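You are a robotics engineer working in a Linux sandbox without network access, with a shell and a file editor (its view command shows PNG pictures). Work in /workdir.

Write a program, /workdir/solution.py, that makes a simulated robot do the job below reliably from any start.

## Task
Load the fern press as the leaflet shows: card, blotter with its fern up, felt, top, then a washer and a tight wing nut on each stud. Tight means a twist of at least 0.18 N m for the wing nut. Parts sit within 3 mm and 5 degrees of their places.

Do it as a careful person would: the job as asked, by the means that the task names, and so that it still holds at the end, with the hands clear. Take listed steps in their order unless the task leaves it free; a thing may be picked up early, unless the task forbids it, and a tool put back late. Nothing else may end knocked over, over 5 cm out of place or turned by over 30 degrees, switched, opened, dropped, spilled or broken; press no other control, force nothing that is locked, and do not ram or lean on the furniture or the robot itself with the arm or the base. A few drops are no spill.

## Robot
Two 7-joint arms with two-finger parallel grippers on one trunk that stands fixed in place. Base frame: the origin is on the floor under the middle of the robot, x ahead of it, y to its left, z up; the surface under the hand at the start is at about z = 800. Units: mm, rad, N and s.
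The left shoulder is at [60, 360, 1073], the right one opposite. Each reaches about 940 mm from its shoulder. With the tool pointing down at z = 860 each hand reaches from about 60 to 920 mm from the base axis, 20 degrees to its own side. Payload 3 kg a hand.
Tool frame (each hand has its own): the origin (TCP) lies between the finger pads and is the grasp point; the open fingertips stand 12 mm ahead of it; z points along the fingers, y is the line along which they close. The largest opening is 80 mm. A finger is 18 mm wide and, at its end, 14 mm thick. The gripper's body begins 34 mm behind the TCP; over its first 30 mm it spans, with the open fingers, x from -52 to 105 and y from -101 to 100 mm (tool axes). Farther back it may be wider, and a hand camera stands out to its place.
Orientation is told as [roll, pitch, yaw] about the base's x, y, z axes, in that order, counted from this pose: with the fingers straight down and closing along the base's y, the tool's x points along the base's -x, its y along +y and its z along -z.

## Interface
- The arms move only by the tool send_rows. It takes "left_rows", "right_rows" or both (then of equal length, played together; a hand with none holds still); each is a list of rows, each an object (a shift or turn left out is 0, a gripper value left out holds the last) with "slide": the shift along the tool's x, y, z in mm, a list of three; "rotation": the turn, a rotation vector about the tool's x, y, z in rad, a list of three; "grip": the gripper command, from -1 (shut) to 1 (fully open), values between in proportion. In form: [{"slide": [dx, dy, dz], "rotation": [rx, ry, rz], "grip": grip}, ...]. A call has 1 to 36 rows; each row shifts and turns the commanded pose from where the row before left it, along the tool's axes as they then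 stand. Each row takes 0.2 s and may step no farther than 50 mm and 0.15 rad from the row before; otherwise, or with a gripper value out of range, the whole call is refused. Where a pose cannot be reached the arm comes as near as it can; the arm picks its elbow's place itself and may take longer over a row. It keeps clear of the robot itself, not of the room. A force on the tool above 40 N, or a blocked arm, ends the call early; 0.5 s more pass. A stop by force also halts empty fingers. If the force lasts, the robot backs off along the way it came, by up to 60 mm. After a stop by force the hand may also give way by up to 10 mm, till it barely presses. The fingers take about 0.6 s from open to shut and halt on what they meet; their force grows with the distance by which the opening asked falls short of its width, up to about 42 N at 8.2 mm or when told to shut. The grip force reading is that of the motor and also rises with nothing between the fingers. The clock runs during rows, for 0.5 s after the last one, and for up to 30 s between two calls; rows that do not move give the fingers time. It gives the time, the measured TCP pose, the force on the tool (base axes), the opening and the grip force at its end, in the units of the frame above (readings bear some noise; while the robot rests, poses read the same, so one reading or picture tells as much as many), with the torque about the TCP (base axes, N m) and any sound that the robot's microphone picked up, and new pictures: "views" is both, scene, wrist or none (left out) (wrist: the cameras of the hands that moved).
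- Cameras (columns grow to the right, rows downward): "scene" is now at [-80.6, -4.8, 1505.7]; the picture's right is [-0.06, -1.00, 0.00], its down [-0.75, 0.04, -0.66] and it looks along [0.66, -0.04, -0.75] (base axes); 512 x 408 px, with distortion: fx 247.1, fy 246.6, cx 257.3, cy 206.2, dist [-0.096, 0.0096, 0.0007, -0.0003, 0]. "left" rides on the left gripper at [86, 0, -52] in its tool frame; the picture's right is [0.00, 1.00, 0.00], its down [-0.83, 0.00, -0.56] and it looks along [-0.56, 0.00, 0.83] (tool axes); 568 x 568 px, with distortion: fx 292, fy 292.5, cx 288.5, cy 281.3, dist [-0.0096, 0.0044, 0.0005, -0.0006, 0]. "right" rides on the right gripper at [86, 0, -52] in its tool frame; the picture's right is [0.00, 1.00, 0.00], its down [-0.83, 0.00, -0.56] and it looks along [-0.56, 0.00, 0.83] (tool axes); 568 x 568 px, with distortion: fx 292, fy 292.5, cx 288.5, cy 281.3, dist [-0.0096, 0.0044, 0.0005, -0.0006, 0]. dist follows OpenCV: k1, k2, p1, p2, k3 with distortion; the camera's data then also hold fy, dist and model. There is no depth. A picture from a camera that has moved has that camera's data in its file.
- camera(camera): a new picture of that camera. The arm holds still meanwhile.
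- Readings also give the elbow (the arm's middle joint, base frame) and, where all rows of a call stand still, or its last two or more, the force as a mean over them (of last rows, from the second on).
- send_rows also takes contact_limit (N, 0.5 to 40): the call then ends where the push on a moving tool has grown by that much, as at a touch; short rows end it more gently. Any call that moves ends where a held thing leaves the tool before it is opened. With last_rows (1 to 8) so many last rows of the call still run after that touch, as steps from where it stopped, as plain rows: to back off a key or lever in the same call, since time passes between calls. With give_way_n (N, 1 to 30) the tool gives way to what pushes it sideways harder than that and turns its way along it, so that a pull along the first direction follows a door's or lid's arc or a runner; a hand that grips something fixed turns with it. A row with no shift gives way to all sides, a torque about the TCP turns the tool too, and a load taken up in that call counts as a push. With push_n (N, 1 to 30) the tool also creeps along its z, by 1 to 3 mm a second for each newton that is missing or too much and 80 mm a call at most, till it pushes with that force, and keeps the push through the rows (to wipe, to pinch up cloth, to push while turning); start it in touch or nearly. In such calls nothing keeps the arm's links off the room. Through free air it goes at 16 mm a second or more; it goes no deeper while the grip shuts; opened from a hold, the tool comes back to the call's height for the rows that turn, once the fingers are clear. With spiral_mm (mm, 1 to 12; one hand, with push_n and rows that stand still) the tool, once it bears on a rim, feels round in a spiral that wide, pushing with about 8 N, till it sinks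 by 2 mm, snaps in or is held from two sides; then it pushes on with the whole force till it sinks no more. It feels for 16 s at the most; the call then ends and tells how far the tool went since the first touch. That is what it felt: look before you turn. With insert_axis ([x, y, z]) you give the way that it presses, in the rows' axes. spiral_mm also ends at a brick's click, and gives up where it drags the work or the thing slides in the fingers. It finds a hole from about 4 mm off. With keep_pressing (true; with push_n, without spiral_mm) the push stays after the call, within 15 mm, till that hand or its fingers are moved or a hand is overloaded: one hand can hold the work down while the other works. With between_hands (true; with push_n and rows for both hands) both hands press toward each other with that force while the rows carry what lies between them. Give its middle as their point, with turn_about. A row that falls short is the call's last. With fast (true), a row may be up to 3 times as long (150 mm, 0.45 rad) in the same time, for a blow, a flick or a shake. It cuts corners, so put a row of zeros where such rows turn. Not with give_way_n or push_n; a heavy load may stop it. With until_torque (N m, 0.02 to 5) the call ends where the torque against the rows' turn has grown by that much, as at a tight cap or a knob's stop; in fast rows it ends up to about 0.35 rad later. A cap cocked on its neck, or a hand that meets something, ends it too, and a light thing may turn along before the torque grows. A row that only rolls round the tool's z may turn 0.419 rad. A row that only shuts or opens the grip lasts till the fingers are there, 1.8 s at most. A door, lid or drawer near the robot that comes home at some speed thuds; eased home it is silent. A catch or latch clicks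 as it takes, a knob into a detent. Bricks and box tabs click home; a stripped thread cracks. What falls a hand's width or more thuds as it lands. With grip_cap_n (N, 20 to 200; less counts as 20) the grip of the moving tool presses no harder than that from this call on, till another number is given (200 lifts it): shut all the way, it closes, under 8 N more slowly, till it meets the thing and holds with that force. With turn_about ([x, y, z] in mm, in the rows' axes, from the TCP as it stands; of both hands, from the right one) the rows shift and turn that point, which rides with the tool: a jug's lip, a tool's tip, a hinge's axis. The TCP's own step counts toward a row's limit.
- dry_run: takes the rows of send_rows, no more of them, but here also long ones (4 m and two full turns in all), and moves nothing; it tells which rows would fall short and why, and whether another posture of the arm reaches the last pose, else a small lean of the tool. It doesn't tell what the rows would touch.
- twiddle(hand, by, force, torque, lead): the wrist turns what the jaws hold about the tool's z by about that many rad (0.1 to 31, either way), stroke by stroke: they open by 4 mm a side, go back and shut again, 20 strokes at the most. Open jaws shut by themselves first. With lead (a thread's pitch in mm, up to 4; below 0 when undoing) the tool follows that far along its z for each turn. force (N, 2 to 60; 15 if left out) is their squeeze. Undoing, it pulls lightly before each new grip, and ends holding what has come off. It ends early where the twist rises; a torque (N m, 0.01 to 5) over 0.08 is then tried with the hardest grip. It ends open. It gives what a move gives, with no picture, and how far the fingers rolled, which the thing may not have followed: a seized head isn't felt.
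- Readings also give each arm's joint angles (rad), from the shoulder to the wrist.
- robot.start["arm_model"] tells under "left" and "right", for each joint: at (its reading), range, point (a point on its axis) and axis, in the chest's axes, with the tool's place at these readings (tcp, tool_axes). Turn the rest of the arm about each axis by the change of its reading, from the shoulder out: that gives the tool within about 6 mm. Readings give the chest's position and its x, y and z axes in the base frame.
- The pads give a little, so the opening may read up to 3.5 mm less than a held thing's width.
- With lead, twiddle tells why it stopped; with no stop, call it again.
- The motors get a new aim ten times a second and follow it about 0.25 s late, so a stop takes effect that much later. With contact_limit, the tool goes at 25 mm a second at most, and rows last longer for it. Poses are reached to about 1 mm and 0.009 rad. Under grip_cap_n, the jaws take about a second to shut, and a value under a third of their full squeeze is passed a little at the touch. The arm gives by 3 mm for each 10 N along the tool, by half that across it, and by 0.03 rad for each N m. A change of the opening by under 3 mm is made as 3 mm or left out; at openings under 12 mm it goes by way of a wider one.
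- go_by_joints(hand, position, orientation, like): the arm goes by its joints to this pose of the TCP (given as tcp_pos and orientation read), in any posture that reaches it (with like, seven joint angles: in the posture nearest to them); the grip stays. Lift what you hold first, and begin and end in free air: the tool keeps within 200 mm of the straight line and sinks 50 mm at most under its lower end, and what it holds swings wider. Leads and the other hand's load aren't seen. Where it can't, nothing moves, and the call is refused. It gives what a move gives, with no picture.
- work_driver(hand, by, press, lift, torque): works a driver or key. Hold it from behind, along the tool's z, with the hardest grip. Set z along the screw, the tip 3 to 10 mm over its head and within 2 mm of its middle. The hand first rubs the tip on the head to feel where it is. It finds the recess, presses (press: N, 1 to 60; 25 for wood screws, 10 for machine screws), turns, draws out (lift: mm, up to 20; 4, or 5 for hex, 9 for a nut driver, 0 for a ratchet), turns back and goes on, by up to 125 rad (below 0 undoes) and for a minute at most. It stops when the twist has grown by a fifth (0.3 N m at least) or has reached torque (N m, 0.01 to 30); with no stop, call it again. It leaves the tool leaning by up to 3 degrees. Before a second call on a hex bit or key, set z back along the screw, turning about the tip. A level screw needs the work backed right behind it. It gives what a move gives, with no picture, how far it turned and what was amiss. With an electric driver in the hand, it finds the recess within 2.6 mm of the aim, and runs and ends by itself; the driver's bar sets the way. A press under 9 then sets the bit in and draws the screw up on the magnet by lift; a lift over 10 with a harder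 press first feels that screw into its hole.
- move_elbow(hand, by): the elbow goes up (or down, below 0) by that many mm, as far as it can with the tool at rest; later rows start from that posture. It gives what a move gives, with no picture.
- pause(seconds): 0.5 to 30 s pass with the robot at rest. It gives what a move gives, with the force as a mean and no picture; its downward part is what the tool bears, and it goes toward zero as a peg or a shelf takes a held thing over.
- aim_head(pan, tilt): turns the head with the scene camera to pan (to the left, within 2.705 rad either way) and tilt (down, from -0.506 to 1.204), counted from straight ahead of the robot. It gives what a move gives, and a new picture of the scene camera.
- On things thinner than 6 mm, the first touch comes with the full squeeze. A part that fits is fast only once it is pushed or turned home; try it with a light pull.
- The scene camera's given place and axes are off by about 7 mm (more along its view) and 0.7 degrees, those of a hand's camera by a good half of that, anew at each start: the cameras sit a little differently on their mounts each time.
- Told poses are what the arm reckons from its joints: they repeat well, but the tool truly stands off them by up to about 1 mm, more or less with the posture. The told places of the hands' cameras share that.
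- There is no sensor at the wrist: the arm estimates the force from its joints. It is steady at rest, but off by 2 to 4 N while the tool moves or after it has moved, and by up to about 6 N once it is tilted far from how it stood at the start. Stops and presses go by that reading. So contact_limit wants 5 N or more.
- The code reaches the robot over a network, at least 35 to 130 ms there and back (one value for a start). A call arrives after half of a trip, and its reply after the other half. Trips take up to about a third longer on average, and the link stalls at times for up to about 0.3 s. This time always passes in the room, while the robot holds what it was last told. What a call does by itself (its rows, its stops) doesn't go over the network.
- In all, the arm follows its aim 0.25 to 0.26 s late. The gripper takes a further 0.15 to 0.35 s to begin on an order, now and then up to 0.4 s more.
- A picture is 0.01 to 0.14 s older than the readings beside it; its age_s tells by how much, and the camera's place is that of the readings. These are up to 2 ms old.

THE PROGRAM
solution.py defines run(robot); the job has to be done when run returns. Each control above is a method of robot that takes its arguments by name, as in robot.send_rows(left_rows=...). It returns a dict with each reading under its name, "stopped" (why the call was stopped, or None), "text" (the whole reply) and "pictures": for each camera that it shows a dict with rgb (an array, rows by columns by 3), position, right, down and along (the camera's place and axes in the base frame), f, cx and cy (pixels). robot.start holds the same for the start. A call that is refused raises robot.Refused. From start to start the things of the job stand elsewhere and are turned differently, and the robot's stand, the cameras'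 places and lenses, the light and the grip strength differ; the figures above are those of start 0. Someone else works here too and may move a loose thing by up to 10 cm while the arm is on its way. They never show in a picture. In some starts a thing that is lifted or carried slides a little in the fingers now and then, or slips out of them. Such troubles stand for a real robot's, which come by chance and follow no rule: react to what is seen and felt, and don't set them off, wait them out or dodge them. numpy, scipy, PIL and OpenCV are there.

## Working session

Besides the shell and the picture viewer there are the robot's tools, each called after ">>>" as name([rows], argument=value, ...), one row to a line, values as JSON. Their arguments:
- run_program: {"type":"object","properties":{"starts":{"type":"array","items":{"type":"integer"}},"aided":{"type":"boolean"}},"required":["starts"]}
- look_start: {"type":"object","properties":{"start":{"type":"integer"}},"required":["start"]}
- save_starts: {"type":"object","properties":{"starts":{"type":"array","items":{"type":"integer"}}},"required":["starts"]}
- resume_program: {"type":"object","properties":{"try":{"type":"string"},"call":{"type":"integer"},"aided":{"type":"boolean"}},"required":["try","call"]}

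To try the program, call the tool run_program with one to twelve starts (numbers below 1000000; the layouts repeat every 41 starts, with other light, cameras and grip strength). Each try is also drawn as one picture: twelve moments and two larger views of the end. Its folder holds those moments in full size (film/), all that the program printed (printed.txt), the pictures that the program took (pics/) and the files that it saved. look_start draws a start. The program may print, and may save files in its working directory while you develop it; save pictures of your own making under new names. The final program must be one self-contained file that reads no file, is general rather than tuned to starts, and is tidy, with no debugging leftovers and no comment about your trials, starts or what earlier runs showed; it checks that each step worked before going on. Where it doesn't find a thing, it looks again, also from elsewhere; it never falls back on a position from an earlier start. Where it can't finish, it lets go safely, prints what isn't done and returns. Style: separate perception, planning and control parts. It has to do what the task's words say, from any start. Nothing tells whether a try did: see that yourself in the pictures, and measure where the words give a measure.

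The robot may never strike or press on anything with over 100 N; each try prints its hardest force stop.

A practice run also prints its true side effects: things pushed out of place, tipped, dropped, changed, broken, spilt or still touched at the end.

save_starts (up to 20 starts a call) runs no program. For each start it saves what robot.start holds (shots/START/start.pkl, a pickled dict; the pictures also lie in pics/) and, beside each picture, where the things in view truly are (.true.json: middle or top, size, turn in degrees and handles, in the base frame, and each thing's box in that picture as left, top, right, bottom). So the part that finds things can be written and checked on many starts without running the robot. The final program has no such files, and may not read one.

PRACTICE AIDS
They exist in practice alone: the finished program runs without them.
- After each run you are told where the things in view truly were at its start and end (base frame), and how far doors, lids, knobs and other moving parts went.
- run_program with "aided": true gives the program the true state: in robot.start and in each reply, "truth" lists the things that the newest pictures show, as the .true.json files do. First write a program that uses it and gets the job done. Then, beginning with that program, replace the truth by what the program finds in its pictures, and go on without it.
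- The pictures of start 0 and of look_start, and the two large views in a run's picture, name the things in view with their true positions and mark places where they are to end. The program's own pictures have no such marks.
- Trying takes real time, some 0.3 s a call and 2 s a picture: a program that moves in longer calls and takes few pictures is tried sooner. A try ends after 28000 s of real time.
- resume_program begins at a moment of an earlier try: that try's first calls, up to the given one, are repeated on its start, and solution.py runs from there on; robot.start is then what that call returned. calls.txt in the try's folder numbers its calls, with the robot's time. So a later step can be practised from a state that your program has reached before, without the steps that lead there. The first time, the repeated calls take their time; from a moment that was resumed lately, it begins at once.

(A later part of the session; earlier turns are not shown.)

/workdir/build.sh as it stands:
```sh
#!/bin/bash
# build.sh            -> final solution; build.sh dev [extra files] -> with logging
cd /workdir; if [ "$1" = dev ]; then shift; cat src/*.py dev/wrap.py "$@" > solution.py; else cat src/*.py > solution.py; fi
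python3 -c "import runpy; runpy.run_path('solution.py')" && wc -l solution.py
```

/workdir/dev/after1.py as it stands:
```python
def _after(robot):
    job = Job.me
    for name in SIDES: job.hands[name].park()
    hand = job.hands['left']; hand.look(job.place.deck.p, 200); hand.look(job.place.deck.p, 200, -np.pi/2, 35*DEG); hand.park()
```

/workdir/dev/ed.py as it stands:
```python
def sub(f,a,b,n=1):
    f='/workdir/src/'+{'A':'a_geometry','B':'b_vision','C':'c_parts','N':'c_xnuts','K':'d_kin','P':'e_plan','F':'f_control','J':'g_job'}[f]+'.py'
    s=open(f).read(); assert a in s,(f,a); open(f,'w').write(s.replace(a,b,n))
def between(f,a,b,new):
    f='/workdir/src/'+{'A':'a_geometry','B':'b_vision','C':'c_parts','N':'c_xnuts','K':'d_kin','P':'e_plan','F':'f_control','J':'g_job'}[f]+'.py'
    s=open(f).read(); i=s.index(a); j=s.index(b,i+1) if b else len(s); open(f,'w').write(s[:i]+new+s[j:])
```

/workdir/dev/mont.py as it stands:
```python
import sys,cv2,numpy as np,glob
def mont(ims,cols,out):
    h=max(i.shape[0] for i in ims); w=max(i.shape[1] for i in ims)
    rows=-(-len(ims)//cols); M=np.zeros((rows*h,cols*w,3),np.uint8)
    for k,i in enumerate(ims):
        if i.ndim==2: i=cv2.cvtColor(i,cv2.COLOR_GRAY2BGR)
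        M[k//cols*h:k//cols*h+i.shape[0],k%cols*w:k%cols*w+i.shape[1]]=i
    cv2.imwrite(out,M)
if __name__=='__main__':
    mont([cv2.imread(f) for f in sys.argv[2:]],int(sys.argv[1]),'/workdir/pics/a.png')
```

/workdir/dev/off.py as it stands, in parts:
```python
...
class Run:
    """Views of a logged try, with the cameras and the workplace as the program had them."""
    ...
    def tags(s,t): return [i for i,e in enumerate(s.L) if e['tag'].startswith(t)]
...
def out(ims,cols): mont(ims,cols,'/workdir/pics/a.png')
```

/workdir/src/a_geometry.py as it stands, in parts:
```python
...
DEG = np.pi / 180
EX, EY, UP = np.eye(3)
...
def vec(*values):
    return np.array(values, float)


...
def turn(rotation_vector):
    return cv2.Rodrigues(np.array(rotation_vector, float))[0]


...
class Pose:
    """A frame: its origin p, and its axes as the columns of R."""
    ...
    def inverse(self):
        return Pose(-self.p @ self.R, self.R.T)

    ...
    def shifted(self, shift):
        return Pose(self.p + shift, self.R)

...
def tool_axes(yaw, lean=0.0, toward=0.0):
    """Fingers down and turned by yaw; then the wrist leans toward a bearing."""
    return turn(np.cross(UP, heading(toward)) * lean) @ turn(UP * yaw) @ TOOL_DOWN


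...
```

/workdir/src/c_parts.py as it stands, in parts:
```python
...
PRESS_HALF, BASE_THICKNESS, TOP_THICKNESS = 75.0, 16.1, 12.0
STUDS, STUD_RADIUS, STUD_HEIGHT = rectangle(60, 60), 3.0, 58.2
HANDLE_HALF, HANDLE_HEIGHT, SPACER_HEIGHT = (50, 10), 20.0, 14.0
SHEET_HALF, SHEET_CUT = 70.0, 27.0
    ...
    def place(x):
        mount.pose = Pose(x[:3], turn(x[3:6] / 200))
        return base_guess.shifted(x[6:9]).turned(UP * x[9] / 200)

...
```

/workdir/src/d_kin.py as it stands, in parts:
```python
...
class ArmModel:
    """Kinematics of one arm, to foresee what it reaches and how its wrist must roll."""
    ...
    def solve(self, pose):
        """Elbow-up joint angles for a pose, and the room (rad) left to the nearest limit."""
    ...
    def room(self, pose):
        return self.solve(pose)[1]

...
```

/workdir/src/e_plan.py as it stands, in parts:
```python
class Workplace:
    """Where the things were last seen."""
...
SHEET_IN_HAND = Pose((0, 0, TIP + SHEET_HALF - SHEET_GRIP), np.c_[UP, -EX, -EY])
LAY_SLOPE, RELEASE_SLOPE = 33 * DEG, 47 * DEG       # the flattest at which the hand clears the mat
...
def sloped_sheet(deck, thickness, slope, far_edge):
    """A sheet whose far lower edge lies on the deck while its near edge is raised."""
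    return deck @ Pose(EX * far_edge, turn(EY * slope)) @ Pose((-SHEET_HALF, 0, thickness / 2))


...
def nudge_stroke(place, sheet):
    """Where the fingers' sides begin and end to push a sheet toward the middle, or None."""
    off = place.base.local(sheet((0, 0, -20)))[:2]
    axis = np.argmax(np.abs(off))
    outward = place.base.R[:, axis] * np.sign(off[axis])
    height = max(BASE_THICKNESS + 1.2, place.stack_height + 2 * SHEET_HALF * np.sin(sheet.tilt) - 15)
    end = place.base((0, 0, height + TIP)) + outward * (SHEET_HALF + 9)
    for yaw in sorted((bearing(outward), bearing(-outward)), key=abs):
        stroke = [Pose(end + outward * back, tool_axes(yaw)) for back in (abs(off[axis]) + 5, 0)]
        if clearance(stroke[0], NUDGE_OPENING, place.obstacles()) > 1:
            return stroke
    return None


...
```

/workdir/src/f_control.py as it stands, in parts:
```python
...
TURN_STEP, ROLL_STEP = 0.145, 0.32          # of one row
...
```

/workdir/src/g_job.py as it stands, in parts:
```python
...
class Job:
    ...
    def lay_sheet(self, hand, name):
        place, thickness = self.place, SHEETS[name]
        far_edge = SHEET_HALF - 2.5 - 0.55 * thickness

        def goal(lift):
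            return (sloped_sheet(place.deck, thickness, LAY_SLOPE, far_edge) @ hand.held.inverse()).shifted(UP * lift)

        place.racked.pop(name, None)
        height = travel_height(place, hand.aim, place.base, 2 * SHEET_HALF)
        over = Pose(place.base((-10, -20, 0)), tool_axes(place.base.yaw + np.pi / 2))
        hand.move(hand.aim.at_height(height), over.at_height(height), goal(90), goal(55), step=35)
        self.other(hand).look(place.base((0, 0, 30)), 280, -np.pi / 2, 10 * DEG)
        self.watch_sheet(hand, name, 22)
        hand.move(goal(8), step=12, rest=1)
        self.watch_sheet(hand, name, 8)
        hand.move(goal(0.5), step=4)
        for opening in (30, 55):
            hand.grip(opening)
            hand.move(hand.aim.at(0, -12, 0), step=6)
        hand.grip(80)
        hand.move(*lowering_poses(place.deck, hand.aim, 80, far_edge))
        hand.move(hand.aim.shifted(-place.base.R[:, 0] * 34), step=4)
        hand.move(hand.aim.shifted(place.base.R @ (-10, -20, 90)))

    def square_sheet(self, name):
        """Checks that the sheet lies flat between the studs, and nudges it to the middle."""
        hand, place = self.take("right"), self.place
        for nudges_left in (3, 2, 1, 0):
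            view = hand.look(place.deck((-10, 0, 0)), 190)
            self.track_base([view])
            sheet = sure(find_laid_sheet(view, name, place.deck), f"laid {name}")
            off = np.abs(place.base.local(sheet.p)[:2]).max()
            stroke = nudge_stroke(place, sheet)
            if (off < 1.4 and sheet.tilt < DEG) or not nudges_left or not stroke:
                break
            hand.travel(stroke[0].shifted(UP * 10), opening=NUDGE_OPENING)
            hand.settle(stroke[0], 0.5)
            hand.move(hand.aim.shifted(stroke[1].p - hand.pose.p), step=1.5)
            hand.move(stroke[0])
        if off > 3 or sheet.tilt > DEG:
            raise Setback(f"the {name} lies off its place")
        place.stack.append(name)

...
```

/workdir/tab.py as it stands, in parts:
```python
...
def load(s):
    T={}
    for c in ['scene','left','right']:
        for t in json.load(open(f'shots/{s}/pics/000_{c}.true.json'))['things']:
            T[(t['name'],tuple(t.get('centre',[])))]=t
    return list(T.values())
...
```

>>> run_program(starts=[4,0,16,37,39,40])

```text
start 4: the program ran to its end; ended at 4 s after 4 calls; force stops 0; side effects: none; picture: runs/024_start4/film.png
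truly, at the start (base frame, mm): brown backing card middle [745.0, -215.0, 879.0], turned -90.0 degrees; fern blotter middle [635.0, -215.0, 879.0], turned -90.0 degrees; blue felt pad middle [690.0, -215.0, 879.0], turned -90.0 degrees; press top middle [680.0, 215.0, 839.0], turned -90.0 degrees; washer middle [530.0, 75.0, 818.0], turned -90.0 degrees; washer middle [530.0, 25.0, 818.0], turned -90.0 degrees; washer middle [530.0, -25.0, 818.0], turned -90.0 degrees; washer middle [530.0, -75.0, 818.0], turned -90.0 degrees; wing nut middle [543.0, 116.0, 816.0], turned -101.0 degrees; wing nut middle [486.0, -89.0, 816.0], turned 22.0 degrees; wing nut middle [507.0, -137.0, 816.0], turned 57.0 degrees; wing nut middle [564.0, -224.0, 816.0], turned 106.0 degrees; fern press board middle [630.0, 0.0, 814.0], turned -90.0 degrees; press base middle [675.0, 0.0, 838.0], turned -90.0 degrees; fern press leaflet middle [925.0, 201.0, 933.0], turned -90.0 degrees
truly, at the end (base frame, mm): brown backing card middle [745.0, -215.0, 879.0], turned -90.0 degrees; fern blotter middle [635.0, -215.0, 879.0], turned -90.0 degrees; blue felt pad middle [690.0, -215.0, 879.0], turned -90.0 degrees; press top middle [680.0, 215.0, 839.0], turned -90.0 degrees; washer middle [530.0, 75.0, 818.0], turned -90.0 degrees; washer middle [530.0, 25.0, 818.0], turned -90.0 degrees; washer middle [530.0, -25.0, 818.0], turned -90.0 degrees; washer middle [530.0, -75.0, 818.0], turned -90.0 degrees; wing nut middle [543.0, 116.0, 816.0], turned -101.0 degrees; wing nut middle [486.0, -89.0, 816.0], turned 22.0 degrees; wing nut middle [507.0, -137.0, 816.0], turned 57.0 degrees; wing nut middle [564.0, -224.0, 816.0], turned 106.0 degrees; fern press board middle [630.0, 0.0,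 814.0], turned -90.0 degrees; press base middle [675.0, 0.0, 838.0], turned -90.0 degrees

start 0: the program ran to its end; ended at 12 s after 8 calls; force stops 0; side effects: none; picture: runs/024_start0/film.png
truly, at the start (base frame, mm): brown backing card middle [645.0, -215.0, 879.0], turned -90.0 degrees; fern blotter middle [535.0, -215.0, 879.0], turned -90.0 degrees; blue felt pad middle [590.0, -215.0, 879.0], turned -90.0 degrees; press top middle [580.0, 215.0, 839.0], turned -90.0 degrees; washer middle [430.0, 75.0, 818.0], turned -90.0 degrees; washer middle [430.0, 25.0, 818.0], turned -90.0 degrees; washer middle [430.0, -25.0, 818.0], turned -90.0 degrees; washer middle [430.0, -75.0, 818.0], turned -90.0 degrees; wing nut middle [371.0, 114.0, 807.0], turned 5.0 degrees; wing nut middle [498.0, -213.0, 816.0], turned -114.0 degrees; fern press leaflet middle [840.0, 204.0, 933.0], turned -89.0 degrees; press base middle [575.0, 0.0, 838.0], turned -90.0 degrees; fern press board middle [530.0, 0.0, 814.0], turned -90.0 degrees
truly, at the end (base frame, mm): brown backing card middle [645.0, -215.0, 879.0], turned -90.0 degrees; fern blotter middle [535.0, -215.0, 879.0], turned -90.0 degrees; blue felt pad middle [590.0, -215.0, 879.0], turned -90.0 degrees; press top middle [580.0, 215.0, 839.0], turned -90.0 degrees; washer middle [430.0, 75.0, 818.0], turned -90.0 degrees; washer middle [430.0, 25.0, 818.0], turned -90.0 degrees; washer middle [430.0, -25.0, 818.0], turned -90.0 degrees; washer middle [430.0, -75.0, 818.0], turned -90.0 degrees; wing nut middle [371.0, 114.0, 807.0], turned 5.0 degrees; wing nut middle [430.0, 170.0, 818.0], turned -100.0 degrees; wing nut middle [498.0, -213.0, 816.0], turned -114.0 degrees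; rinsing jar middle [670.0, -620.0, 850.0], turned 90.0 degrees

start 16: the program ran to its end; ended at 15 s after 8 calls; force stops 0; side effects: none; picture: runs/024_start16/film.png
truly, at the start (base frame, mm): brown backing card middle [645.0, -165.0, 879.0], turned -90.0 degrees; fern blotter middle [535.0, -165.0, 879.0], turned -90.0 degrees; blue felt pad middle [590.0, -165.0, 879.0], turned -90.0 degrees; press top middle [580.0, 265.0, 839.0], turned -90.0 degrees; washer middle [430.0, 125.0, 818.0], turned -90.0 degrees; washer middle [430.0, 75.0, 818.0], turned -90.0 degrees; washer middle [430.0, 25.0, 818.0], turned -90.0 degrees; wing nut middle [386.0, 41.0, 816.0], turned -87.0 degrees; wing nut middle [583.0, 154.0, 816.0], turned -140.0 degrees; wing nut middle [372.0, -272.0, 807.0], turned 48.0 degrees; wing nut middle [492.0, -110.0, 816.0], turned 107.0 degrees; press base middle [575.0, 50.0, 838.0], turned -90.0 degrees; fern press board middle [530.0, 50.0, 814.0], turned -90.0 degrees; fern press leaflet middle [841.0, 245.0, 933.0], turned -92.0 degrees; blunt pencil middle [764.0, -490.0, 803.0], turned 95.0 degrees; rinsing jar middle [670.0, -570.0, 850.0], turned 90.0 degrees
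truly, at the end (base frame, mm): brown backing card middle [645.0, -165.0, 879.0], turned -90.0 degrees; fern blotter middle [535.0, -165.0, 879.0], turned -90.0 degrees; blue felt pad middle [590.0, -165.0, 879.0], turned -90.0 degrees; press top middle [580.0, 265.0, 839.0], turned -90.0 degrees; washer middle [430.0, 125.0, 818.0], turned -90.0 degrees; washer middle [430.0, 75.0, 818.0], turned -90.0 degrees; washer middle [430.0, 25.0, 818.0], turned -90.0 degrees; washer middle [430.0, -25.0, 818.0], turned -90.0 degrees; wing nut middle [386.0, 41.0, 816.0], turned -87.0 degrees; wing nut middle [583.0, 154.0, 816.0], turned -140.0 degrees; wing nut middle [372.0, -272.0, 807.0], turned 48.0 degrees; wing nut middle [492.0, -110.0, 816.0], turned 107.0 degrees; rinsing jar middle [670.0, -570.0, 850.0], turned 90.0 degrees; tube tray middle [410.0, -750.0, 815.0], turned 90.0 degrees

start 37: the program ran to its end; ended at 4 s after 4 calls; force stops 0; side effects: none; picture: runs/024_start37/film.png
truly, at the start (base frame, mm): brown backing card middle [545.0, -365.0, 879.0], turned -90.0 degrees; fern blotter middle [435.0, -365.0, 879.0], turned -90.0 degrees; blue felt pad middle [490.0, -365.0, 879.0], turned -90.0 degrees; press top middle [480.0, 65.0, 839.0], turned -90.0 degrees; washer middle [330.0, -125.0, 818.0], turned -90.0 degrees; washer middle [330.0, -175.0, 818.0], turned -90.0 degrees; washer middle [330.0, -225.0, 818.0], turned -90.0 degrees; wing nut middle [318.0, -27.0, 816.0], turned 116.0 degrees; wing nut middle [272.0, -202.0, 807.0], turned 100.0 degrees; wing nut middle [301.0, -298.0, 816.0], turned -60.0 degrees; wing nut middle [400.0, -336.0, 816.0], turned -122.0 degrees; fern press leaflet middle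 [730.0, 40.0, 933.0], turned -90.0 degrees; press base middle [475.0, -150.0, 838.0], turned -90.0 degrees; fern press board middle [430.0, -150.0, 814.0], turned -90.0 degrees
truly, at the end (base frame, mm): brown backing card middle [545.0, -365.0, 879.0], turned -90.0 degrees; fern blotter middle [435.0, -365.0, 879.0], turned -90.0 degrees; blue felt pad middle [490.0, -365.0, 879.0], turned -90.0 degrees; press top middle [480.0, 65.0, 839.0], turned -90.0 degrees; washer middle [330.0, -125.0, 818.0], turned -90.0 degrees; washer middle [330.0, -175.0, 818.0], turned -90.0 degrees; washer middle [330.0, -225.0, 818.0], turned -90.0 degrees; wing nut middle [318.0, -27.0, 816.0], turned 116.0 degrees; wing nut middle [272.0, -202.0, 807.0], turned 100.0 degrees; wing nut middle [301.0, -298.0, 816.0], turned -60.0 degrees; wing nut middle [400.0, -336.0, 816.0], turned -122.0 degrees; staple gun lever middle [575.0, 678.0, 937.0], turned to -0.0 degrees (shut 0.0, open 22.0); unstapled canvas middle [370.0, 650.0, 810.0], turned 90.0 degrees; press base middle [475.0, -150.0, 838.0], turned -90.0 degrees; fern press board middle [430.0, -150.0, 814.0], turned -90.0 degrees; staple gun middle [590.0, 680.0, 852.0], turned -170.0 degrees
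truly, parts that move: staple gun lever turns from 0 (shut) to 22 (open) degrees: -0 at the start, -0 to -0 on the way, -0 at the end

start 39: the program ran to its end; ended at 4 s after 4 calls; force stops 0; side effects: none; picture: runs/024_start39/film.png
truly, at the start (base frame, mm): brown backing card middle [745.0, -315.0, 879.0], turned -90.0 degrees; fern blotter middle [635.0, -315.0, 879.0], turned -90.0 degrees; blue felt pad middle [690.0, -315.0, 879.0], turned -90.0 degrees; press top middle [680.0, 115.0, 839.0], turned -90.0 degrees; washer middle [530.0, -25.0, 818.0], turned -90.0 degrees; washer middle [530.0, -75.0, 818.0], turned -90.0 degrees; washer middle [530.0, -125.0, 818.0], turned -90.0 degrees; washer middle [530.0, -175.0, 818.0], turned -90.0 degrees; wing nut middle [672.0, 1.0, 816.0], turned -172.0 degrees; wing nut middle [624.0, -3.0, 816.0], turned -172.0 degrees; wing nut middle [493.0, -265.0, 816.0], turned 159.0 degrees; wing nut middle [572.0, -264.0, 816.0], turned -158.0 degrees; fern press board middle [630.0, -100.0, 814.0], turned -90.0 degrees; press base middle [675.0, -100.0, 838.0], turned -90.0 degrees; fern press leaflet middle [940.0, 92.0, 933.0], turned -89.0 degrees
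truly, at the end (base frame, mm): brown backing card middle [745.0, -315.0, 879.0], turned -90.0 degrees; fern blotter middle [635.0, -315.0, 879.0], turned -90.0 degrees; blue felt pad middle [690.0, -315.0, 879.0], turned -90.0 degrees; press top middle [680.0, 115.0, 839.0], turned -90.0 degrees; washer middle [530.0, -25.0, 818.0], turned -90.0 degrees; washer middle [530.0, -75.0, 818.0], turned -90.0 degrees; washer middle [530.0, -125.0, 818.0], turned -90.0 degrees; washer middle [530.0, -175.0, 818.0], turned -90.0 degrees; wing nut middle [672.0, 1.0, 816.0], turned -172.0 degrees; wing nut middle [624.0, -3.0, 816.0], turned -172.0 degrees; wing nut middle [493.0, -265.0, 816.0], turned 159.0 degrees; wing nut middle [572.0, -264.0, 816.0], turned -158.0 degrees; fern press board middle [630.0, -100.0, 814.0], turned -90.0 degrees; press base middle [675.0, -100.0, 838.0], turned -90.0 degrees; unstapled canvas middle [570.0, 700.0, 810.0], turned 90.0 degrees

start 40: the program ran to its end; ended at 13 s after 8 calls; force stops 0; side effects: none; picture: runs/024_start40/film.png
truly, at the start (base frame, mm): brown backing card middle [595.0, -215.0, 879.0], turned -90.0 degrees; fern blotter middle [485.0, -215.0, 879.0], turned -90.0 degrees; blue felt pad middle [540.0, -215.0, 879.0], turned -90.0 degrees; press top middle [530.0, 215.0, 839.0], turned -90.0 degrees; washer middle [380.0, 75.0, 818.0], turned -90.0 degrees; washer middle [380.0, 25.0, 818.0], turned -90.0 degrees; washer middle [380.0, -25.0, 818.0], turned -90.0 degrees; washer middle [380.0, -75.0, 818.0], turned -90.0 degrees; wing nut middle [380.0, 260.0, 818.0], turned -120.0 degrees; wing nut middle [346.0, -41.0, 816.0], turned 94.0 degrees; wing nut middle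 [395.0, -177.0, 816.0], turned -63.0 degrees; wing nut middle [425.0, -257.0, 816.0], turned 58.0 degrees; fern press leaflet middle [783.0, 202.0, 933.0], turned -94.0 degrees; press base middle [525.0, 0.0, 838.0], turned -90.0 degrees; fern press board middle [480.0, 0.0, 814.0], turned -90.0 degrees
truly, at the end (base frame, mm): brown backing card middle [595.0, -215.0, 879.0], turned -90.0 degrees; fern blotter middle [485.0, -215.0, 879.0], turned -90.0 degrees; blue felt pad middle [540.0, -215.0, 879.0], turned -90.0 degrees; press top middle [530.0, 215.0, 839.0], turned -90.0 degrees; washer middle [380.0, 75.0, 818.0], turned -90.0 degrees; washer middle [380.0, 25.0, 818.0], turned -90.0 degrees; washer middle [380.0, -25.0, 818.0], turned -90.0 degrees; washer middle [380.0, -75.0, 818.0], turned -90.0 degrees; wing nut middle [380.0, 260.0, 818.0], turned -120.0 degrees; wing nut middle [346.0, -41.0, 816.0], turned 94.0 degrees; wing nut middle [395.0, -177.0, 816.0], turned -63.0 degrees; wing nut middle [425.0, -257.0, 816.0], turned 58.0 degrees; rinsing jar middle [620.0, -620.0, 850.0], turned 90.0 degrees
```

```bash
cd /workdir; grep -h "survey:" runs/024*/out.txt | cut -c1-400; head -c 1500 runs/024_start4/calls.txt; cat > /tmp/a.py <<'E'
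import sys; sys.path.insert(0,'/workdir/dev')
from off import *
ims=[]
for s in (4,37,39,0):
    R=Run(f'024_start{s}'); ims.append(R[0].e['pic']['rgb'][...,::-1]); r=R.L[0]['read']; print(r['left_tcp_pos'],r['right_tcp_pos'])
out(ims,2)
E
python3 /tmp/a.py
```

```text
8s #5 survey: send_rows was refused: row 2 steps farther than a row can; nothing moved
10s #5 survey: send_rows was refused: row 2 steps farther than a row can; nothing moved
3s #1 survey: send_rows was refused: row 3 steps farther than a row can; nothing moved
3s #1 survey: send_rows was refused: row 4 steps farther than a row can; nothing moved
2s #1 survey: send_rows was refused: row 4 steps farther than a row can; nothing moved
8s #5 survey: send_rows was refused: row 2 steps farther than a row can; nothing moved
1 2.4 s send_rows
2 3.5 s send_rowsTraceback (most recent call last):
  File "/tmp/a.py", line 5, in <module>
    R=Run(f'024_start{s}'); ims.append(R[0].e['pic']['rgb'][...,::-1]); r=R.L[0]['read']; print(r['left_tcp_pos'],r['right_tcp_pos'])
                                       ~^^^
  File "/workdir/dev/off.py", line 46, in __getitem__
    e=s.L[i]; h=e['cam']
      ~~~^^^
IndexError: list index out of range
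```

```bash
cd /workdir/dev; python3 - <<'E'
from ed import *
between('F','            turn_rows = np.hypot','            begin, yaw = goal','''            rolling = bend < 0.05 and abs(spin) > 0.5       # rows that only roll may turn farther
            turn_rows = 0 if rolling else np.hypot(abs(spin) + 0.5 * bend, bend) / TURN_STEP
            count = int(np.ceil(max(np.linalg.norm(goal.p - begin.p) / step, turn_rows, 1e-6)))
            on_way = np.clip(spin, *vec(-1, 1) * (count * TURN_STEP - bend)) if rolling else spin
            for s in np.arange(1, count + 1) / count:
                axes = turn(swing + s * (swing_end - swing)) @ tool_axes(yaw + s * on_way)
                poses.append(Pose(begin.p + s * (goal.p - begin.p), axes))
            for angle in np.linspace(on_way, spin, int(np.ceil(abs(spin - on_way) / ROLL_STEP)) + 1)[1:]:
                poses.append(Pose(goal.p, turn(swing_end) @ tool_axes(yaw + angle)))
''')
E
cd ..; ./build.sh dev dev/after1.py; sed -n '/def route/,/return poses/p' src/f_control.py
```

```text
1833 solution.py
    def route(self, goals, step):
        """Poses one row apart along straight lines through the goals."""
        poses, begin = [], self.aim
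        yaw = self.model.unwound_yaw(begin, self.roll)
        for goal in goals:
            swing, (swing_end, yaw_end) = swing_and_yaw(begin.R)[0], swing_and_yaw(goal.R)
            spin = wrap(yaw_end - yaw)
            if abs(spin) > 0.3:
                spin = self.model.unwound_yaw(goal) - yaw
            bend = np.linalg.norm(swing_end - swing)
            rolling = bend < 0.05 and abs(spin) > 0.5       # rows that only roll may turn farther
            turn_rows = 0 if rolling else np.hypot(abs(spin) + 0.5 * bend, bend) / TURN_STEP
            count = int(np.ceil(max(np.linalg.norm(goal.p - begin.p) / step, turn_rows, 1e-6)))
            on_way = np.clip(spin, *vec(-1, 1) * (count * TURN_STEP - bend)) if rolling else spin
            for s in np.arange(1, count + 1) / count:
                axes = turn(swing + s * (swing_end - swing)) @ tool_axes(yaw + s * on_way)
                poses.append(Pose(begin.p + s * (goal.p - begin.p), axes))
            for angle in np.linspace(on_way, spin, int(np.ceil(abs(spin - on_way) / ROLL_STEP)) + 1)[1:]:
                poses.append(Pose(goal.p, turn(swing_end) @ tool_axes(yaw + angle)))
            begin, yaw = goal, yaw + spin
        return poses
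```

>>> run_program(starts=[4,37])

```text
start 4: the program ran to its end; ended at 250 s after 160 calls; force stops 0; side effects: none; picture: runs/025_start4/film.png
truly, at the start (base frame, mm): brown backing card middle [745.0, -215.0, 879.0], turned -90.0 degrees; fern blotter middle [635.0, -215.0, 879.0], turned -90.0 degrees; blue felt pad middle [690.0, -215.0, 879.0], turned -90.0 degrees; press top middle [680.0, 215.0, 839.0], turned -90.0 degrees; washer middle [530.0, 75.0, 818.0], turned -90.0 degrees; washer middle [530.0, 25.0, 818.0], turned -90.0 degrees; washer middle [530.0, -25.0, 818.0], turned -90.0 degrees; washer middle [530.0, -75.0, 818.0], turned -90.0 degrees; wing nut middle [543.0, 116.0, 816.0], turned -101.0 degrees; wing nut middle [486.0, -89.0, 816.0], turned 22.0 degrees; wing nut middle [507.0, -137.0, 816.0], turned 57.0 degrees; wing nut middle [564.0, -224.0, 816.0], turned 106.0 degrees; fern press board middle [630.0, 0.0, 814.0], turned -90.0 degrees; press base middle [675.0, 0.0, 838.0], turned -90.0 degrees; fern press leaflet middle [925.0, 201.0, 933.0], turned -90.0 degrees
truly, at the end (base frame, mm): brown backing card middle [673.0, 1.0, 828.0], turned 90.0 degrees; fern blotter middle [671.0, 1.0, 832.0], turned -90.0 degrees; blue felt pad middle [670.0, 0.0, 837.0], turned 90.0 degrees; press top middle [680.0, 214.0, 839.0], turned -90.0 degrees; washer middle [530.0, 75.0, 818.0], turned -90.0 degrees; washer middle [530.0, 25.0, 818.0], turned -90.0 degrees; washer middle [530.0, -25.0, 818.0], turned -90.0 degrees; washer middle [530.0, -75.0, 818.0], turned -90.0 degrees; wing nut middle [543.0, 116.0, 816.0], turned -101.0 degrees; wing nut middle [486.0, -89.0, 816.0], turned 22.0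 degrees; wing nut middle [507.0, -137.0, 816.0], turned 57.0 degrees; wing nut middle [564.0, -224.0, 816.0], turned 106.0 degrees

start 37: the program ran to its end; ended at 268 s after 178 calls; force stops 0; side effects: none; picture: runs/025_start37/film.png
truly, at the start (base frame, mm): brown backing card middle [545.0, -365.0, 879.0], turned -90.0 degrees; fern blotter middle [435.0, -365.0, 879.0], turned -90.0 degrees; blue felt pad middle [490.0, -365.0, 879.0], turned -90.0 degrees; press top middle [480.0, 65.0, 839.0], turned -90.0 degrees; washer middle [330.0, -125.0, 818.0], turned -90.0 degrees; washer middle [330.0, -175.0, 818.0], turned -90.0 degrees; washer middle [330.0, -225.0, 818.0], turned -90.0 degrees; wing nut middle [318.0, -27.0, 816.0], turned 116.0 degrees; wing nut middle [272.0, -202.0, 807.0], turned 100.0 degrees; wing nut middle [301.0, -298.0, 816.0], turned -60.0 degrees; wing nut middle [400.0, -336.0, 816.0], turned -122.0 degrees; fern press leaflet middle [730.0, 40.0, 933.0], turned -90.0 degrees; press base middle [475.0, -150.0, 838.0], turned -90.0 degrees; fern press board middle [430.0, -150.0, 814.0], turned -90.0 degrees
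truly, at the end (base frame, mm): brown backing card middle [476.0, -149.0, 828.0], turned 90.0 degrees; fern blotter middle [476.0, -150.0, 832.0], turned -91.0 degrees; blue felt pad middle [476.0, -149.0, 837.0], turned 90.0 degrees; press top middle [480.0, 68.0, 839.0], turned -91.0 degrees; washer middle [330.0, -75.0, 818.0], turned -90.0 degrees; washer middle [330.0, -125.0, 818.0], turned -90.0 degrees; washer middle [330.0, -175.0, 818.0], turned -90.0 degrees; washer middle [330.0, -225.0, 818.0], turned -90.0 degrees; wing nut middle [318.0, -27.0, 816.0], turned 116.0 degrees; wing nut middle [272.0, -202.0, 807.0], turned 100.0 degrees; wing nut middle [301.0, -298.0, 816.0], turned -60.0 degrees; wing nut middle [400.0, -336.0, 816.0], turned -122.0 degrees; staple gun lever middle [575.0, 678.0, 937.0], turned to -0.0 degrees (shut 0.0, open 22.0); unstapled canvas middle [370.0, 650.0, 810.0], turned 90.0 degrees; staple gun middle [590.0, 680.0, 852.0], turned -170.0 degrees
truly, parts that move: staple gun lever turns from 0 (shut) to 22 (open) degrees: -0 at the start, -0 to -0 on the way, -0 at the end
```

```bash
cd /workdir; cut -c1-150 runs/025_start4/out.txt | grep -v "^  " | head -70; cut -c1-150 runs/025_start37/out.txt | grep -E "laid|top|sheet"; cat > /tmp/a.py <<'E'
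import sys; sys.path.insert(0,'/workdir/dev')
from off import *
for r in ('023_start3','023_start19','022_start4'):
    R=Run(r); print([R.L[i]['read']['left_opening'] for i in R.tags('load_top')])
E
python3 /tmp/a.py
```

```text
22s #12   [4] press base 0.00 [674.8   0.1 809.6] yaw -0.2 tilt 0.0
32s #20   [8] press base 0.00 [674.9   0.7 809.4] yaw -0.1 tilt 0.0
32s #20   [8] press base 0.92 [675.    0.2 809.9] yaw 0.0 tilt 0.0
42s #28   [12] card 0.88 [ 744.8 -215.   880.1] yaw -151.6 tilt 90.1
44s #30   [13] card 0.92 [ 744.8 -214.9  880. ] yaw -97.7 tilt 90.0
59s #37   [15] held card 0.93 [683.    0.  920.5] yaw -0.1 tilt 33.4
59s #37   [15] press base 0.91 [675.    0.3 809.5] yaw -0.1 tilt 0.0
61s #39   [16] held card 0.87 [682.5   0.3 874.1] yaw -0.3 tilt 33.1
61s #39   [16] press base 0.85 [674.8   0.6 810.1] yaw -0.4 tilt 0.0
82s #51   [17] press base 0.93 [675.4   0.3 809.9] yaw -0.1 tilt 0.0
82s #51   [17] laid card 0.88 [673.9   0.2 828. ] yaw -0.1 tilt 0.0
90s #57   [18] press base 0.85 [675.6   0.1 809.8] yaw 0.1 tilt 0.0
90s #57   [18] laid card 0.94 [677.3   0.4 828. ] yaw 0.0 tilt 0.0
97s #63   [19] press base 0.85 [672.4   0.3 809.6] yaw 0.2 tilt 0.0
97s #63   [19] laid card 0.91 [674.    0.6 828. ] yaw 0.3 tilt 0.0
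105s #69   [20] press base 0.87 [672.6   0.2 809.8] yaw 0.2 tilt 0.0
105s #69   [20] laid card 0.93 [673.6   0.6 828. ] yaw 0.3 tilt 0.0
108s #71   [21] blotter 0.95 [ 634.7 -214.8  879.8] yaw -100.2 tilt 90.0
111s #73   [22] blotter 0.91 [ 635.1 -215.   878.7] yaw -90.0 tilt 90.0
125s #80   [24] held blotter 0.95 [679.2   1.4 925.8] yaw 0.4 tilt 33.3
125s #80   [24] press base 0.83 [672.4   0.7 809.5] yaw 0.0 tilt 0.0
128s #82   [25] held blotter 0.88 [681.    1.  878.4] yaw 0.4 tilt 32.9
128s #82   [25] press base 0.84 [672.3   1.  810. ] yaw -0.1 tilt 0.0
149s #94   [26] press base 0.77 [672.2   0.1 810. ] yaw 0.2 tilt 0.0
149s #94   [26] laid blotter 0.99 [672.    0.8 832. ] yaw -0.5 tilt 0.0
152s #96   [27] felt 0.91 [ 689.9 -214.9  879.9] yaw 150.1 tilt 90.2
154s #98   [28] felt 0.89 [ 689.9 -214.9  879. ] yaw 15.7 tilt 89.9
168s #105   [30] held felt 0.80 [679.6   0.3 928.6] yaw 0.0 tilt 33.3
168s #105   [30] press base 0.80 [672.7   0.1 809.4] yaw 0.1 tilt 0.0
170s #107   [31] held felt 0.73 [679.7  -0.9 881.4] yaw -0.1 tilt 33.3
170s #107   [31] press base 0.70 [672.7   0.1 809.6] yaw -0.1 tilt 0.0
190s #119   [32] press base 0.68 [672.4   0.  810.4] yaw 0.2 tilt 0.0
190s #119   [32] laid felt 0.93 [671.    0.6 837. ] yaw 0.3 tilt 0.0
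198s #122   [33] press base 0.70 [672.    0.3 809.8] yaw 0.2 tilt 0.0
200s #124   [34] top 1.00 [679.8 215.1 823.5] yaw -0.0 tilt 0.0
208s #131 load_top: the fingers missed
211s #133   [35] press base 0.69 [672.3   0.1 809.9] yaw 0.2 tilt 0.0
214s #135   [36] top 0.99 [679.7 214.2 823.5] yaw -0.1 tilt 0.0
222s #142 load_top: the fingers missed
224s #144   [37] press base 0.67 [671.9   0.3 809.9] yaw 0.2 tilt 0.0
226s #146   [38] top 1.00 [679.7 213.5 823.6] yaw -0.0 tilt 0.0
236s #154 load_top: the fingers missed
Traceback (most recent call last):
<run_path>.Setback: the fingers missed
250s #160 END real 374 cpu 13 pictures 41
60s #38    !! lay_sheet<load_sheet ['right hand out of reach, approached as far as the arm can: row 4 (row 4: joint 6 at its end (1 is at the shoulder
61s #40    !! lay_sheet<load_sheet ['right hand out of reach, approached as far as the arm can: row 3 (row 3: joint 6 at its end (1 is at the shoulder
81s #51   [17] laid card 0.82 [ 473.3 -149.4  827.3] yaw -1.1 tilt 0.0
88s #57   [18] laid card 0.88 [ 475.9 -148.7  827.3] yaw -0.5 tilt 0.0
108s #69    !! lay_sheet<load_sheet ['right hand out of reach, approached as far as the arm can: row 4 (row 4: joint 6 at its end (1 is at the shoulde
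110s #71    !! lay_sheet<load_sheet ['right hand out of reach, approached as far as the arm can: row 2 (row 2: joint 6 at its end (1 is at the shoulde
110s #71 load_sheet: the pose is out of reach
123s #77    !! lay_sheet<load_sheet ['right hand out of reach, approached as far as the arm can: row 4 (row 4: joint 6 at its end (1 is at the shoulde
124s #79    !! lay_sheet<load_sheet ['right hand out of reach, approached as far as the arm can: row 2 (row 2: joint 6 at its end (1 is at the shoulde
144s #90   [27] laid blotter 0.99 [ 477.2 -149.9  831.3] yaw -0.9 tilt 0.0
151s #96   [28] laid blotter 0.99 [ 477.  -149.8  831.3] yaw -0.7 tilt 0.0
158s #102   [29] laid blotter 1.00 [ 475.7 -150.   831.3] yaw -0.9 tilt 0.0
182s #116    !! lay_sheet<load_sheet ['right hand out of reach, approached as far as the arm can: row 1 (row 1: joint 6 at its end (1 is at the should
202s #127   [35] laid felt 0.93 [ 473.2 -149.   836.3] yaw -0.7 tilt 0.0
211s #136   [36] laid felt 0.96 [ 476.6 -149.1  836.3] yaw -0.7 tilt 0.0
220s #141   [38] top 0.99 [480.8  66.2 823.3] yaw -0.3 tilt 0.0
230s #150 load_top: the fingers missed
234s #154   [40] top 0.99 [480.7  67.  823.4] yaw -0.8 tilt 0.0
242s #161 load_top: the fingers missed
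246s #165   [42] top 1.00 [481.   67.8 823.3] yaw -1.3 tilt 0.0
254s #172 load_top: the fingers missed
  File "solution.py", line 1517, in load_top
    self.pick_top(hand)
  File "solution.py", line 1541, in pick_top
    hand.pick(Grasp(top @ held.inverse(), 2 * HANDLE_HALF[1], 45), top, tolerance=3)
[79.9, 79.9, 22.0, 22.0, 79.9]
[80.1, 80.1, 22.0, 22.0, 80.1]
[79.9, 79.9, 22.0, 22.0, 79.9]
```

```bash
cd /workdir; grep -E "held" runs/025_start37/out.txt | cut -c1-120;  cat > /tmp/a.py <<'E'
import sys; sys.path.insert(0,'/workdir/dev')
from off import *
import tab, collections
R=Run('025_start37')
for i in R.tags('watch'): r=R.L[i]['read']; print(i,np.array(r['right_joint angles']),r['right_elbow'],r['right_tcp_pos'])
D=collections.defaultdict(list)
for s in range(41):
    c=[t for t in tab.load(s) if t['name']=='fern blotter'][0]['centre']; D[c[0]-5,c[1]+215].append(s)
st=pickle.load(open('shots/37/start.pkl','rb')); m=ArmModel(st,'right')
for k in sorted(D):
    p=Workplace(Pose((*k,809.3))); g=sloped_sheet(p.deck,4,LAY_SLOPE,65)@SHEET_IN_HAND.inverse()
    print(k,D[k],*m.solve(g),round(m.room(g.shifted(UP*-50-EX*60)),2))
E
python3 /tmp/a.py
```

```text
58s #37   [15] held card 0.81 [ 484.2 -150.   920.7] yaw -0.2 tilt 32.3
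60s #39   [16] held card 0.86 [ 484.5 -148.5  883.4] yaw -0.3 tilt 32.8
107s #68   [22] held blotter 0.83 [ 489.  -146.8  922.5] yaw -1.1 tilt 32.6
108s #70   [23] held blotter 0.82 [ 484.2 -150.5  887.9] yaw -0.9 tilt 33.4
121s #76   [25] held blotter 0.85 [ 484.2 -148.1  924.1] yaw -1.0 tilt 32.7
123s #78   [26] held blotter 0.79 [ 483.8 -148.4  884.8] yaw -1.1 tilt 33.1
177s #113   [33] held felt 0.72 [ 484.  -149.7  928.3] yaw -0.7 tilt 32.8
180s #115   [34] held felt 0.74 [ 483.5 -147.6  881. ] yaw -0.9 tilt 33.7
    hand.pick(Grasp(top @ held.inverse(), 2 * HANDLE_HALF[1], 45), top, tolerance=3)
15 [-0.83 -0.96  1.57  2.97 -0.25 -0.51 -0.22] [-55.0, -114.1, 1254.1] [439.0, -149.5, 948.7]
16 [-0.96 -0.91  1.84  2.95  0.08 -0.57 -0.4 ] [-25.0, -98.1, 1248.9] [439.5, -148.7, 911.2]
22 [-0.93 -0.56  1.88  2.92  0.68 -0.58 -1.11] [11.0, -162.0, 1328.1] [439.6, -149.4, 951.9]
23 [-0.91 -0.97  1.74  2.97 -0.09 -0.56 -0.26] [-41.0, -97.9, 1239.0] [435.5, -152.8, 917.8]
25 [-0.79 -0.97  1.53  2.98 -0.28 -0.49 -0.19] [-63.9, -119.0, 1255.0] [435.1, -150.6, 953.6]
26 [-0.92 -0.97  1.76  2.97 -0.07 -0.57 -0.27] [-39.9, -96.0, 1237.0] [434.7, -151.0, 914.6]
33 [-0.91 -0.52  1.87  2.92  0.74 -0.57 -1.18] [13.0, -170.2, 1333.8] [438.5, -149.4, 956.7]
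34 [-0.93 -1.    1.78  2.95 -0.09 -0.57 -0.24] [-38.1, -91.0, 1230.1] [438.1, -147.7, 910.0]
(430.0, -150.0) [37] [ 0.09 -0.03  0.52  2.75 -2.26  0.67  1.2 ] 0.2905883025163156 0.18
(430.0, -100.0) [2, 38] [ 0.39  0.04  0.34  2.66 -2.11  0.72  1.11] 0.3721529414242406 0.29
(430.0, -50.0) [8, 32] [ 0.63  0.12  0.2   2.57 -1.98  0.75  1.05] 0.471233606817127 0.4
(430.0, 0.0) [3] [ 0.82  0.19  0.09  2.45 -1.87  0.77  0.99] 0.5836798464862327 0.52
(480.0, -150.0) [18] [ 0.21  0.07  0.32  2.62 -2.33  0.65  1.16] 0.41749797383054643 0.29
(480.0, -100.0) [28, 30] [ 0.44  0.13  0.19  2.54 -2.18  0.67  1.09] 0.4933055284106622 0.39
(480.0, -50.0) [22, 33, 35] [ 0.65  0.19  0.08  2.45 -2.05  0.69  1.03] 0.5853198775312465 0.49
(480.0, 0.0) [5, 6, 40] [ 0.83  0.26 -0.02  2.35 -1.92  0.7   0.97] 0.690495113318355 0.61
(530.0, -100.0) [31] [ 0.53  0.22  0.04  2.41 -2.23  0.61  1.08] 0.6294745665072154 0.5
(530.0, -50.0) [7, 27] [ 0.71  0.28 -0.06  2.32 -2.09  0.61  1.02] 0.7150110962580718 0.6
(530.0, 0.0) [0, 20] [ 0.87  0.34 -0.14  2.22 -1.95  0.61  0.95] 0.8135147072934954 0.71
(530.0, 50.0) [14, 16, 34, 36] [ 1.    0.42 -0.22  2.11 -1.8   0.6   0.87] 0.9246776974636788 0.83
(580.0, -100.0) [9, 10, 23] [ 0.63  0.31 -0.13  2.26 -2.25  0.51  1.08] 0.6077043843565484 0.56
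(580.0, -50.0) [11, 13, 19] [ 0.8   0.37 -0.23  2.17 -2.1   0.51  1.01] 0.7602298568246395 0.7
(580.0, 0.0) [1, 12, 15, 21, 24] [ 0.93  0.44 -0.29  2.08 -1.95  0.5   0.93] 0.9171984366462331 0.83
(580.0, 50.0) [17, 29] [ 1.05  0.52 -0.36  1.98 -1.78  0.49  0.84] 1.0579486967022442 0.95
(630.0, -100.0) [39] [ 0.74  0.43 -0.31  2.08 -2.26  0.4   1.1 ] 0.5980758663856167 0.53
(630.0, 0.0) [4, 25, 26] [ 1.02  0.57 -0.48  1.92 -1.9   0.35  0.92] 0.9294141854885594 0.85
```

```bash
cd /workdir; cat > /tmp/a.py <<'E'
import sys; sys.path.insert(0,'/workdir/dev')
from off import *
for r in sorted(glob.glob('runs/02[235]*')):
    R=Run(r[5:])
    for i in (R.tags('watch')+R.tags('held_sheet'))[1:2]: e=R.L[i]['read']; print(r,np.array(e['right_joint angles']),e['right_elbow'],e['right_tcp_pos'])
E
python3 /tmp/a.py
```

```text
runs/022_start14 [ 0.55  0.41  0.27  2.13 -1.86  0.74  0.8 ] [218.0, -238.0, 1332.2] [539.9, 50.5, 902.4]
runs/022_start4 [ 0.6   0.5  -0.01  1.95 -1.96  0.52  0.8 ] [245.1, -234.1, 1311.1] [639.3, 1.0, 901.6]
runs/023_start0 [ 0.46  0.33  0.29  2.24 -1.98  0.72  0.88] [208.9, -261.0, 1346.0] [537.1, 1.0, 901.4]
runs/023_start12 [ 0.57  0.41  0.1   2.11 -1.97  0.61  0.84] [224.1, -246.0, 1330.8] [587.5, 0.2, 901.5]
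runs/023_start16 [ 0.43  0.42  0.4   2.14 -1.9   0.79  0.8 ] [227.0, -248.0, 1329.9] [537.7, 50.0, 901.8]
runs/023_start19 [ 0.36  0.35  0.23  2.21 -2.12  0.62  0.91] [225.1, -278.2, 1342.1] [587.2, -50.7, 900.7]
runs/023_start23 [ 0.2   0.3   0.3   2.28 -2.24  0.59  0.96] [220.0, -302.1, 1352.1] [587.5, -99.9, 901.7]
runs/023_start3 [-0.14  0.35  1.07  2.48 -1.95  1.02  0.9 ] [215.0, -309.1, 1355.9] [438.6, 0.9, 900.9]
runs/023_start30 [-1.04 -1.26  1.7   2.69 -0.58 -0.56  0.29] [-21.1, -55.9, 1159.8] [488.4, -101.0, 901.7]
runs/023_start32 [-0.83 -1.09  1.75  2.73 -0.34 -0.32  0.1 ] [-74.9, -94.1, 1206.0] [438.2, -48.6, 902.1]
runs/023_start39 [ 0.48  0.39 -0.04  2.1  -2.24  0.46  0.99] [236.0, -272.0, 1334.2] [638.5, -97.9, 902.1]
runs/025_start37 [-0.96 -0.91  1.84  2.95  0.08 -0.57 -0.4 ] [-25.0, -98.1, 1248.9] [439.5, -148.7, 911.2]
runs/025_start4 [ 0.56  0.5   0.04  1.96 -1.97  0.55  0.79] [248.0, -237.9, 1311.1] [638.8, 0.7, 901.2]
```

```bash
cd /workdir/dev; python3 - <<'E'
from ed import *
sub('J','''        over = Pose(place.base((-10, -20, 0)), tool_axes(place.base.yaw + np.pi / 2))
''','''        # Leaning sideways first keeps the wrist away from its straight posture.
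        over = Pose(place.base((-10, -20, 0)), tool_axes(place.base.yaw + np.pi / 2, 30 * DEG, 115 * DEG))
''')
sub('C','(50, 10), 20.0','(50, 11.5), 20.0')
sub('J','off < 1.4','off < 1.8')
sub('P','max(BASE_THICKNESS + 1.2, place.stack_height + 2 * SHEET_HALF * np.sin(sheet.tilt) - 15)','max(BASE_THICKNESS + 2, place.stack_height + max(-1, 2 * SHEET_HALF * np.sin(sheet.tilt) - 15))')
sub('P','(SHEET_HALF + 9)','(SHEET_HALF + 9.8)')
E
cd ..; ./build.sh dev dev/after1.py
```

```text
1834 solution.py
```

>>> run_program(starts=[0,37])

```text
start 0: the program ran to its end; ended at 1449 s after 940 calls; force stops 0; side effects: none; picture: runs/026_start0/film.png
truly, at the start (base frame, mm): brown backing card middle [645.0, -215.0, 879.0], turned -90.0 degrees; fern blotter middle [535.0, -215.0, 879.0], turned -90.0 degrees; blue felt pad middle [590.0, -215.0, 879.0], turned -90.0 degrees; press top middle [580.0, 215.0, 839.0], turned -90.0 degrees; washer middle [430.0, 75.0, 818.0], turned -90.0 degrees; washer middle [430.0, 25.0, 818.0], turned -90.0 degrees; washer middle [430.0, -25.0, 818.0], turned -90.0 degrees; washer middle [430.0, -75.0, 818.0], turned -90.0 degrees; wing nut middle [371.0, 114.0, 807.0], turned 5.0 degrees; wing nut middle [498.0, -213.0, 816.0], turned -114.0 degrees; fern press leaflet middle [840.0, 204.0, 933.0], turned -89.0 degrees; press base middle [575.0, 0.0, 838.0], turned -90.0 degrees; fern press board middle [530.0, 0.0, 814.0], turned -90.0 degrees
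truly, at the end (base frame, mm): brown backing card middle [562.0, -17.0, 828.0], turned 65.0 degrees; fern blotter middle [565.0, -18.0, 832.0], turned -116.0 degrees; blue felt pad middle [564.0, -18.0, 836.0], turned 64.0 degrees; press top middle [564.0, -18.0, 855.0], turned -116.0 degrees; washer middle [644.0, 10.0, 852.0], turned -45.0 degrees; washer middle [537.0, 62.0, 852.0], turned 85.0 degrees; washer middle [483.0, -47.0, 852.0], turned -20.0 degrees; wing nut middle [536.0, 62.0, 863.0], turned -105.0 degrees; wing nut middle [644.0, 10.0, 863.0], turned -161.0 degrees; wing nut middle [592.0, -98.0, 863.0], turned 13.0 degrees; wing nut middle [484.0, -46.0, 863.0], turned -105.0 degrees; rinsing jar middle [670.0, -620.0, 850.0], turned 90.0 degrees
truly, parts that move: top plan chest drawer slides from 0 (shut) to 613 (open) mm: 0 at the start, 0 to 0 on the way, 0 at the end

start 37: the program ran to its end; ended at 242 s after 155 calls; force stops 0; side effects: none; picture: runs/026_start37/film.png
truly, at the start (base frame, mm): brown backing card middle [545.0, -365.0, 879.0], turned -90.0 degrees; fern blotter middle [435.0, -365.0, 879.0], turned -90.0 degrees; blue felt pad middle [490.0, -365.0, 879.0], turned -90.0 degrees; press top middle [480.0, 65.0, 839.0], turned -90.0 degrees; washer middle [330.0, -125.0, 818.0], turned -90.0 degrees; washer middle [330.0, -175.0, 818.0], turned -90.0 degrees; washer middle [330.0, -225.0, 818.0], turned -90.0 degrees; wing nut middle [318.0, -27.0, 816.0], turned 116.0 degrees; wing nut middle [272.0, -202.0, 807.0], turned 100.0 degrees; wing nut middle [301.0, -298.0, 816.0], turned -60.0 degrees; wing nut middle [400.0, -336.0, 816.0], turned -122.0 degrees; fern press leaflet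 middle [730.0, 40.0, 933.0], turned -90.0 degrees; press base middle [475.0, -150.0, 838.0], turned -90.0 degrees; fern press board middle [430.0, -150.0, 814.0], turned -90.0 degrees
truly, at the end (base frame, mm): brown backing card middle [473.0, -149.0, 828.0], turned 90.0 degrees; fern blotter middle [475.0, -149.0, 832.0], turned -90.0 degrees; blue felt pad middle [475.0, -150.0, 837.0], turned 90.0 degrees; press top middle [475.0, -149.0, 856.0], turned -90.0 degrees; washer middle [330.0, -75.0, 818.0], turned -90.0 degrees; washer middle [330.0, -125.0, 818.0], turned -90.0 degrees; washer middle [330.0, -175.0, 818.0], turned -90.0 degrees; washer middle [330.0, -225.0, 818.0], turned -90.0 degrees; wing nut middle [318.0, -27.0, 816.0], turned 116.0 degrees; wing nut middle [272.0, -202.0, 807.0], turned 100.0 degrees; wing nut middle [301.0, -298.0, 816.0], turned -60.0 degrees; wing nut middle [400.0, -336.0, 816.0], turned -122.0 degrees; staple gun lever middle [575.0, 678.0, 937.0], turned to -0.0 degrees (shut 0.0, open 22.0); unstapled canvas middle [370.0, 650.0, 810.0], turned 90.0 degrees; staple gun middle [590.0, 680.0, 852.0], turned -170.0 degrees; rinsing jar middle [570.0, -770.0, 850.0], turned 90.0 degrees
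truly, parts that move: staple gun lever turns from 0 (shut) to 22 (open) degrees: -0 at the start, -0 to -0 on the way, -0 at the end
```

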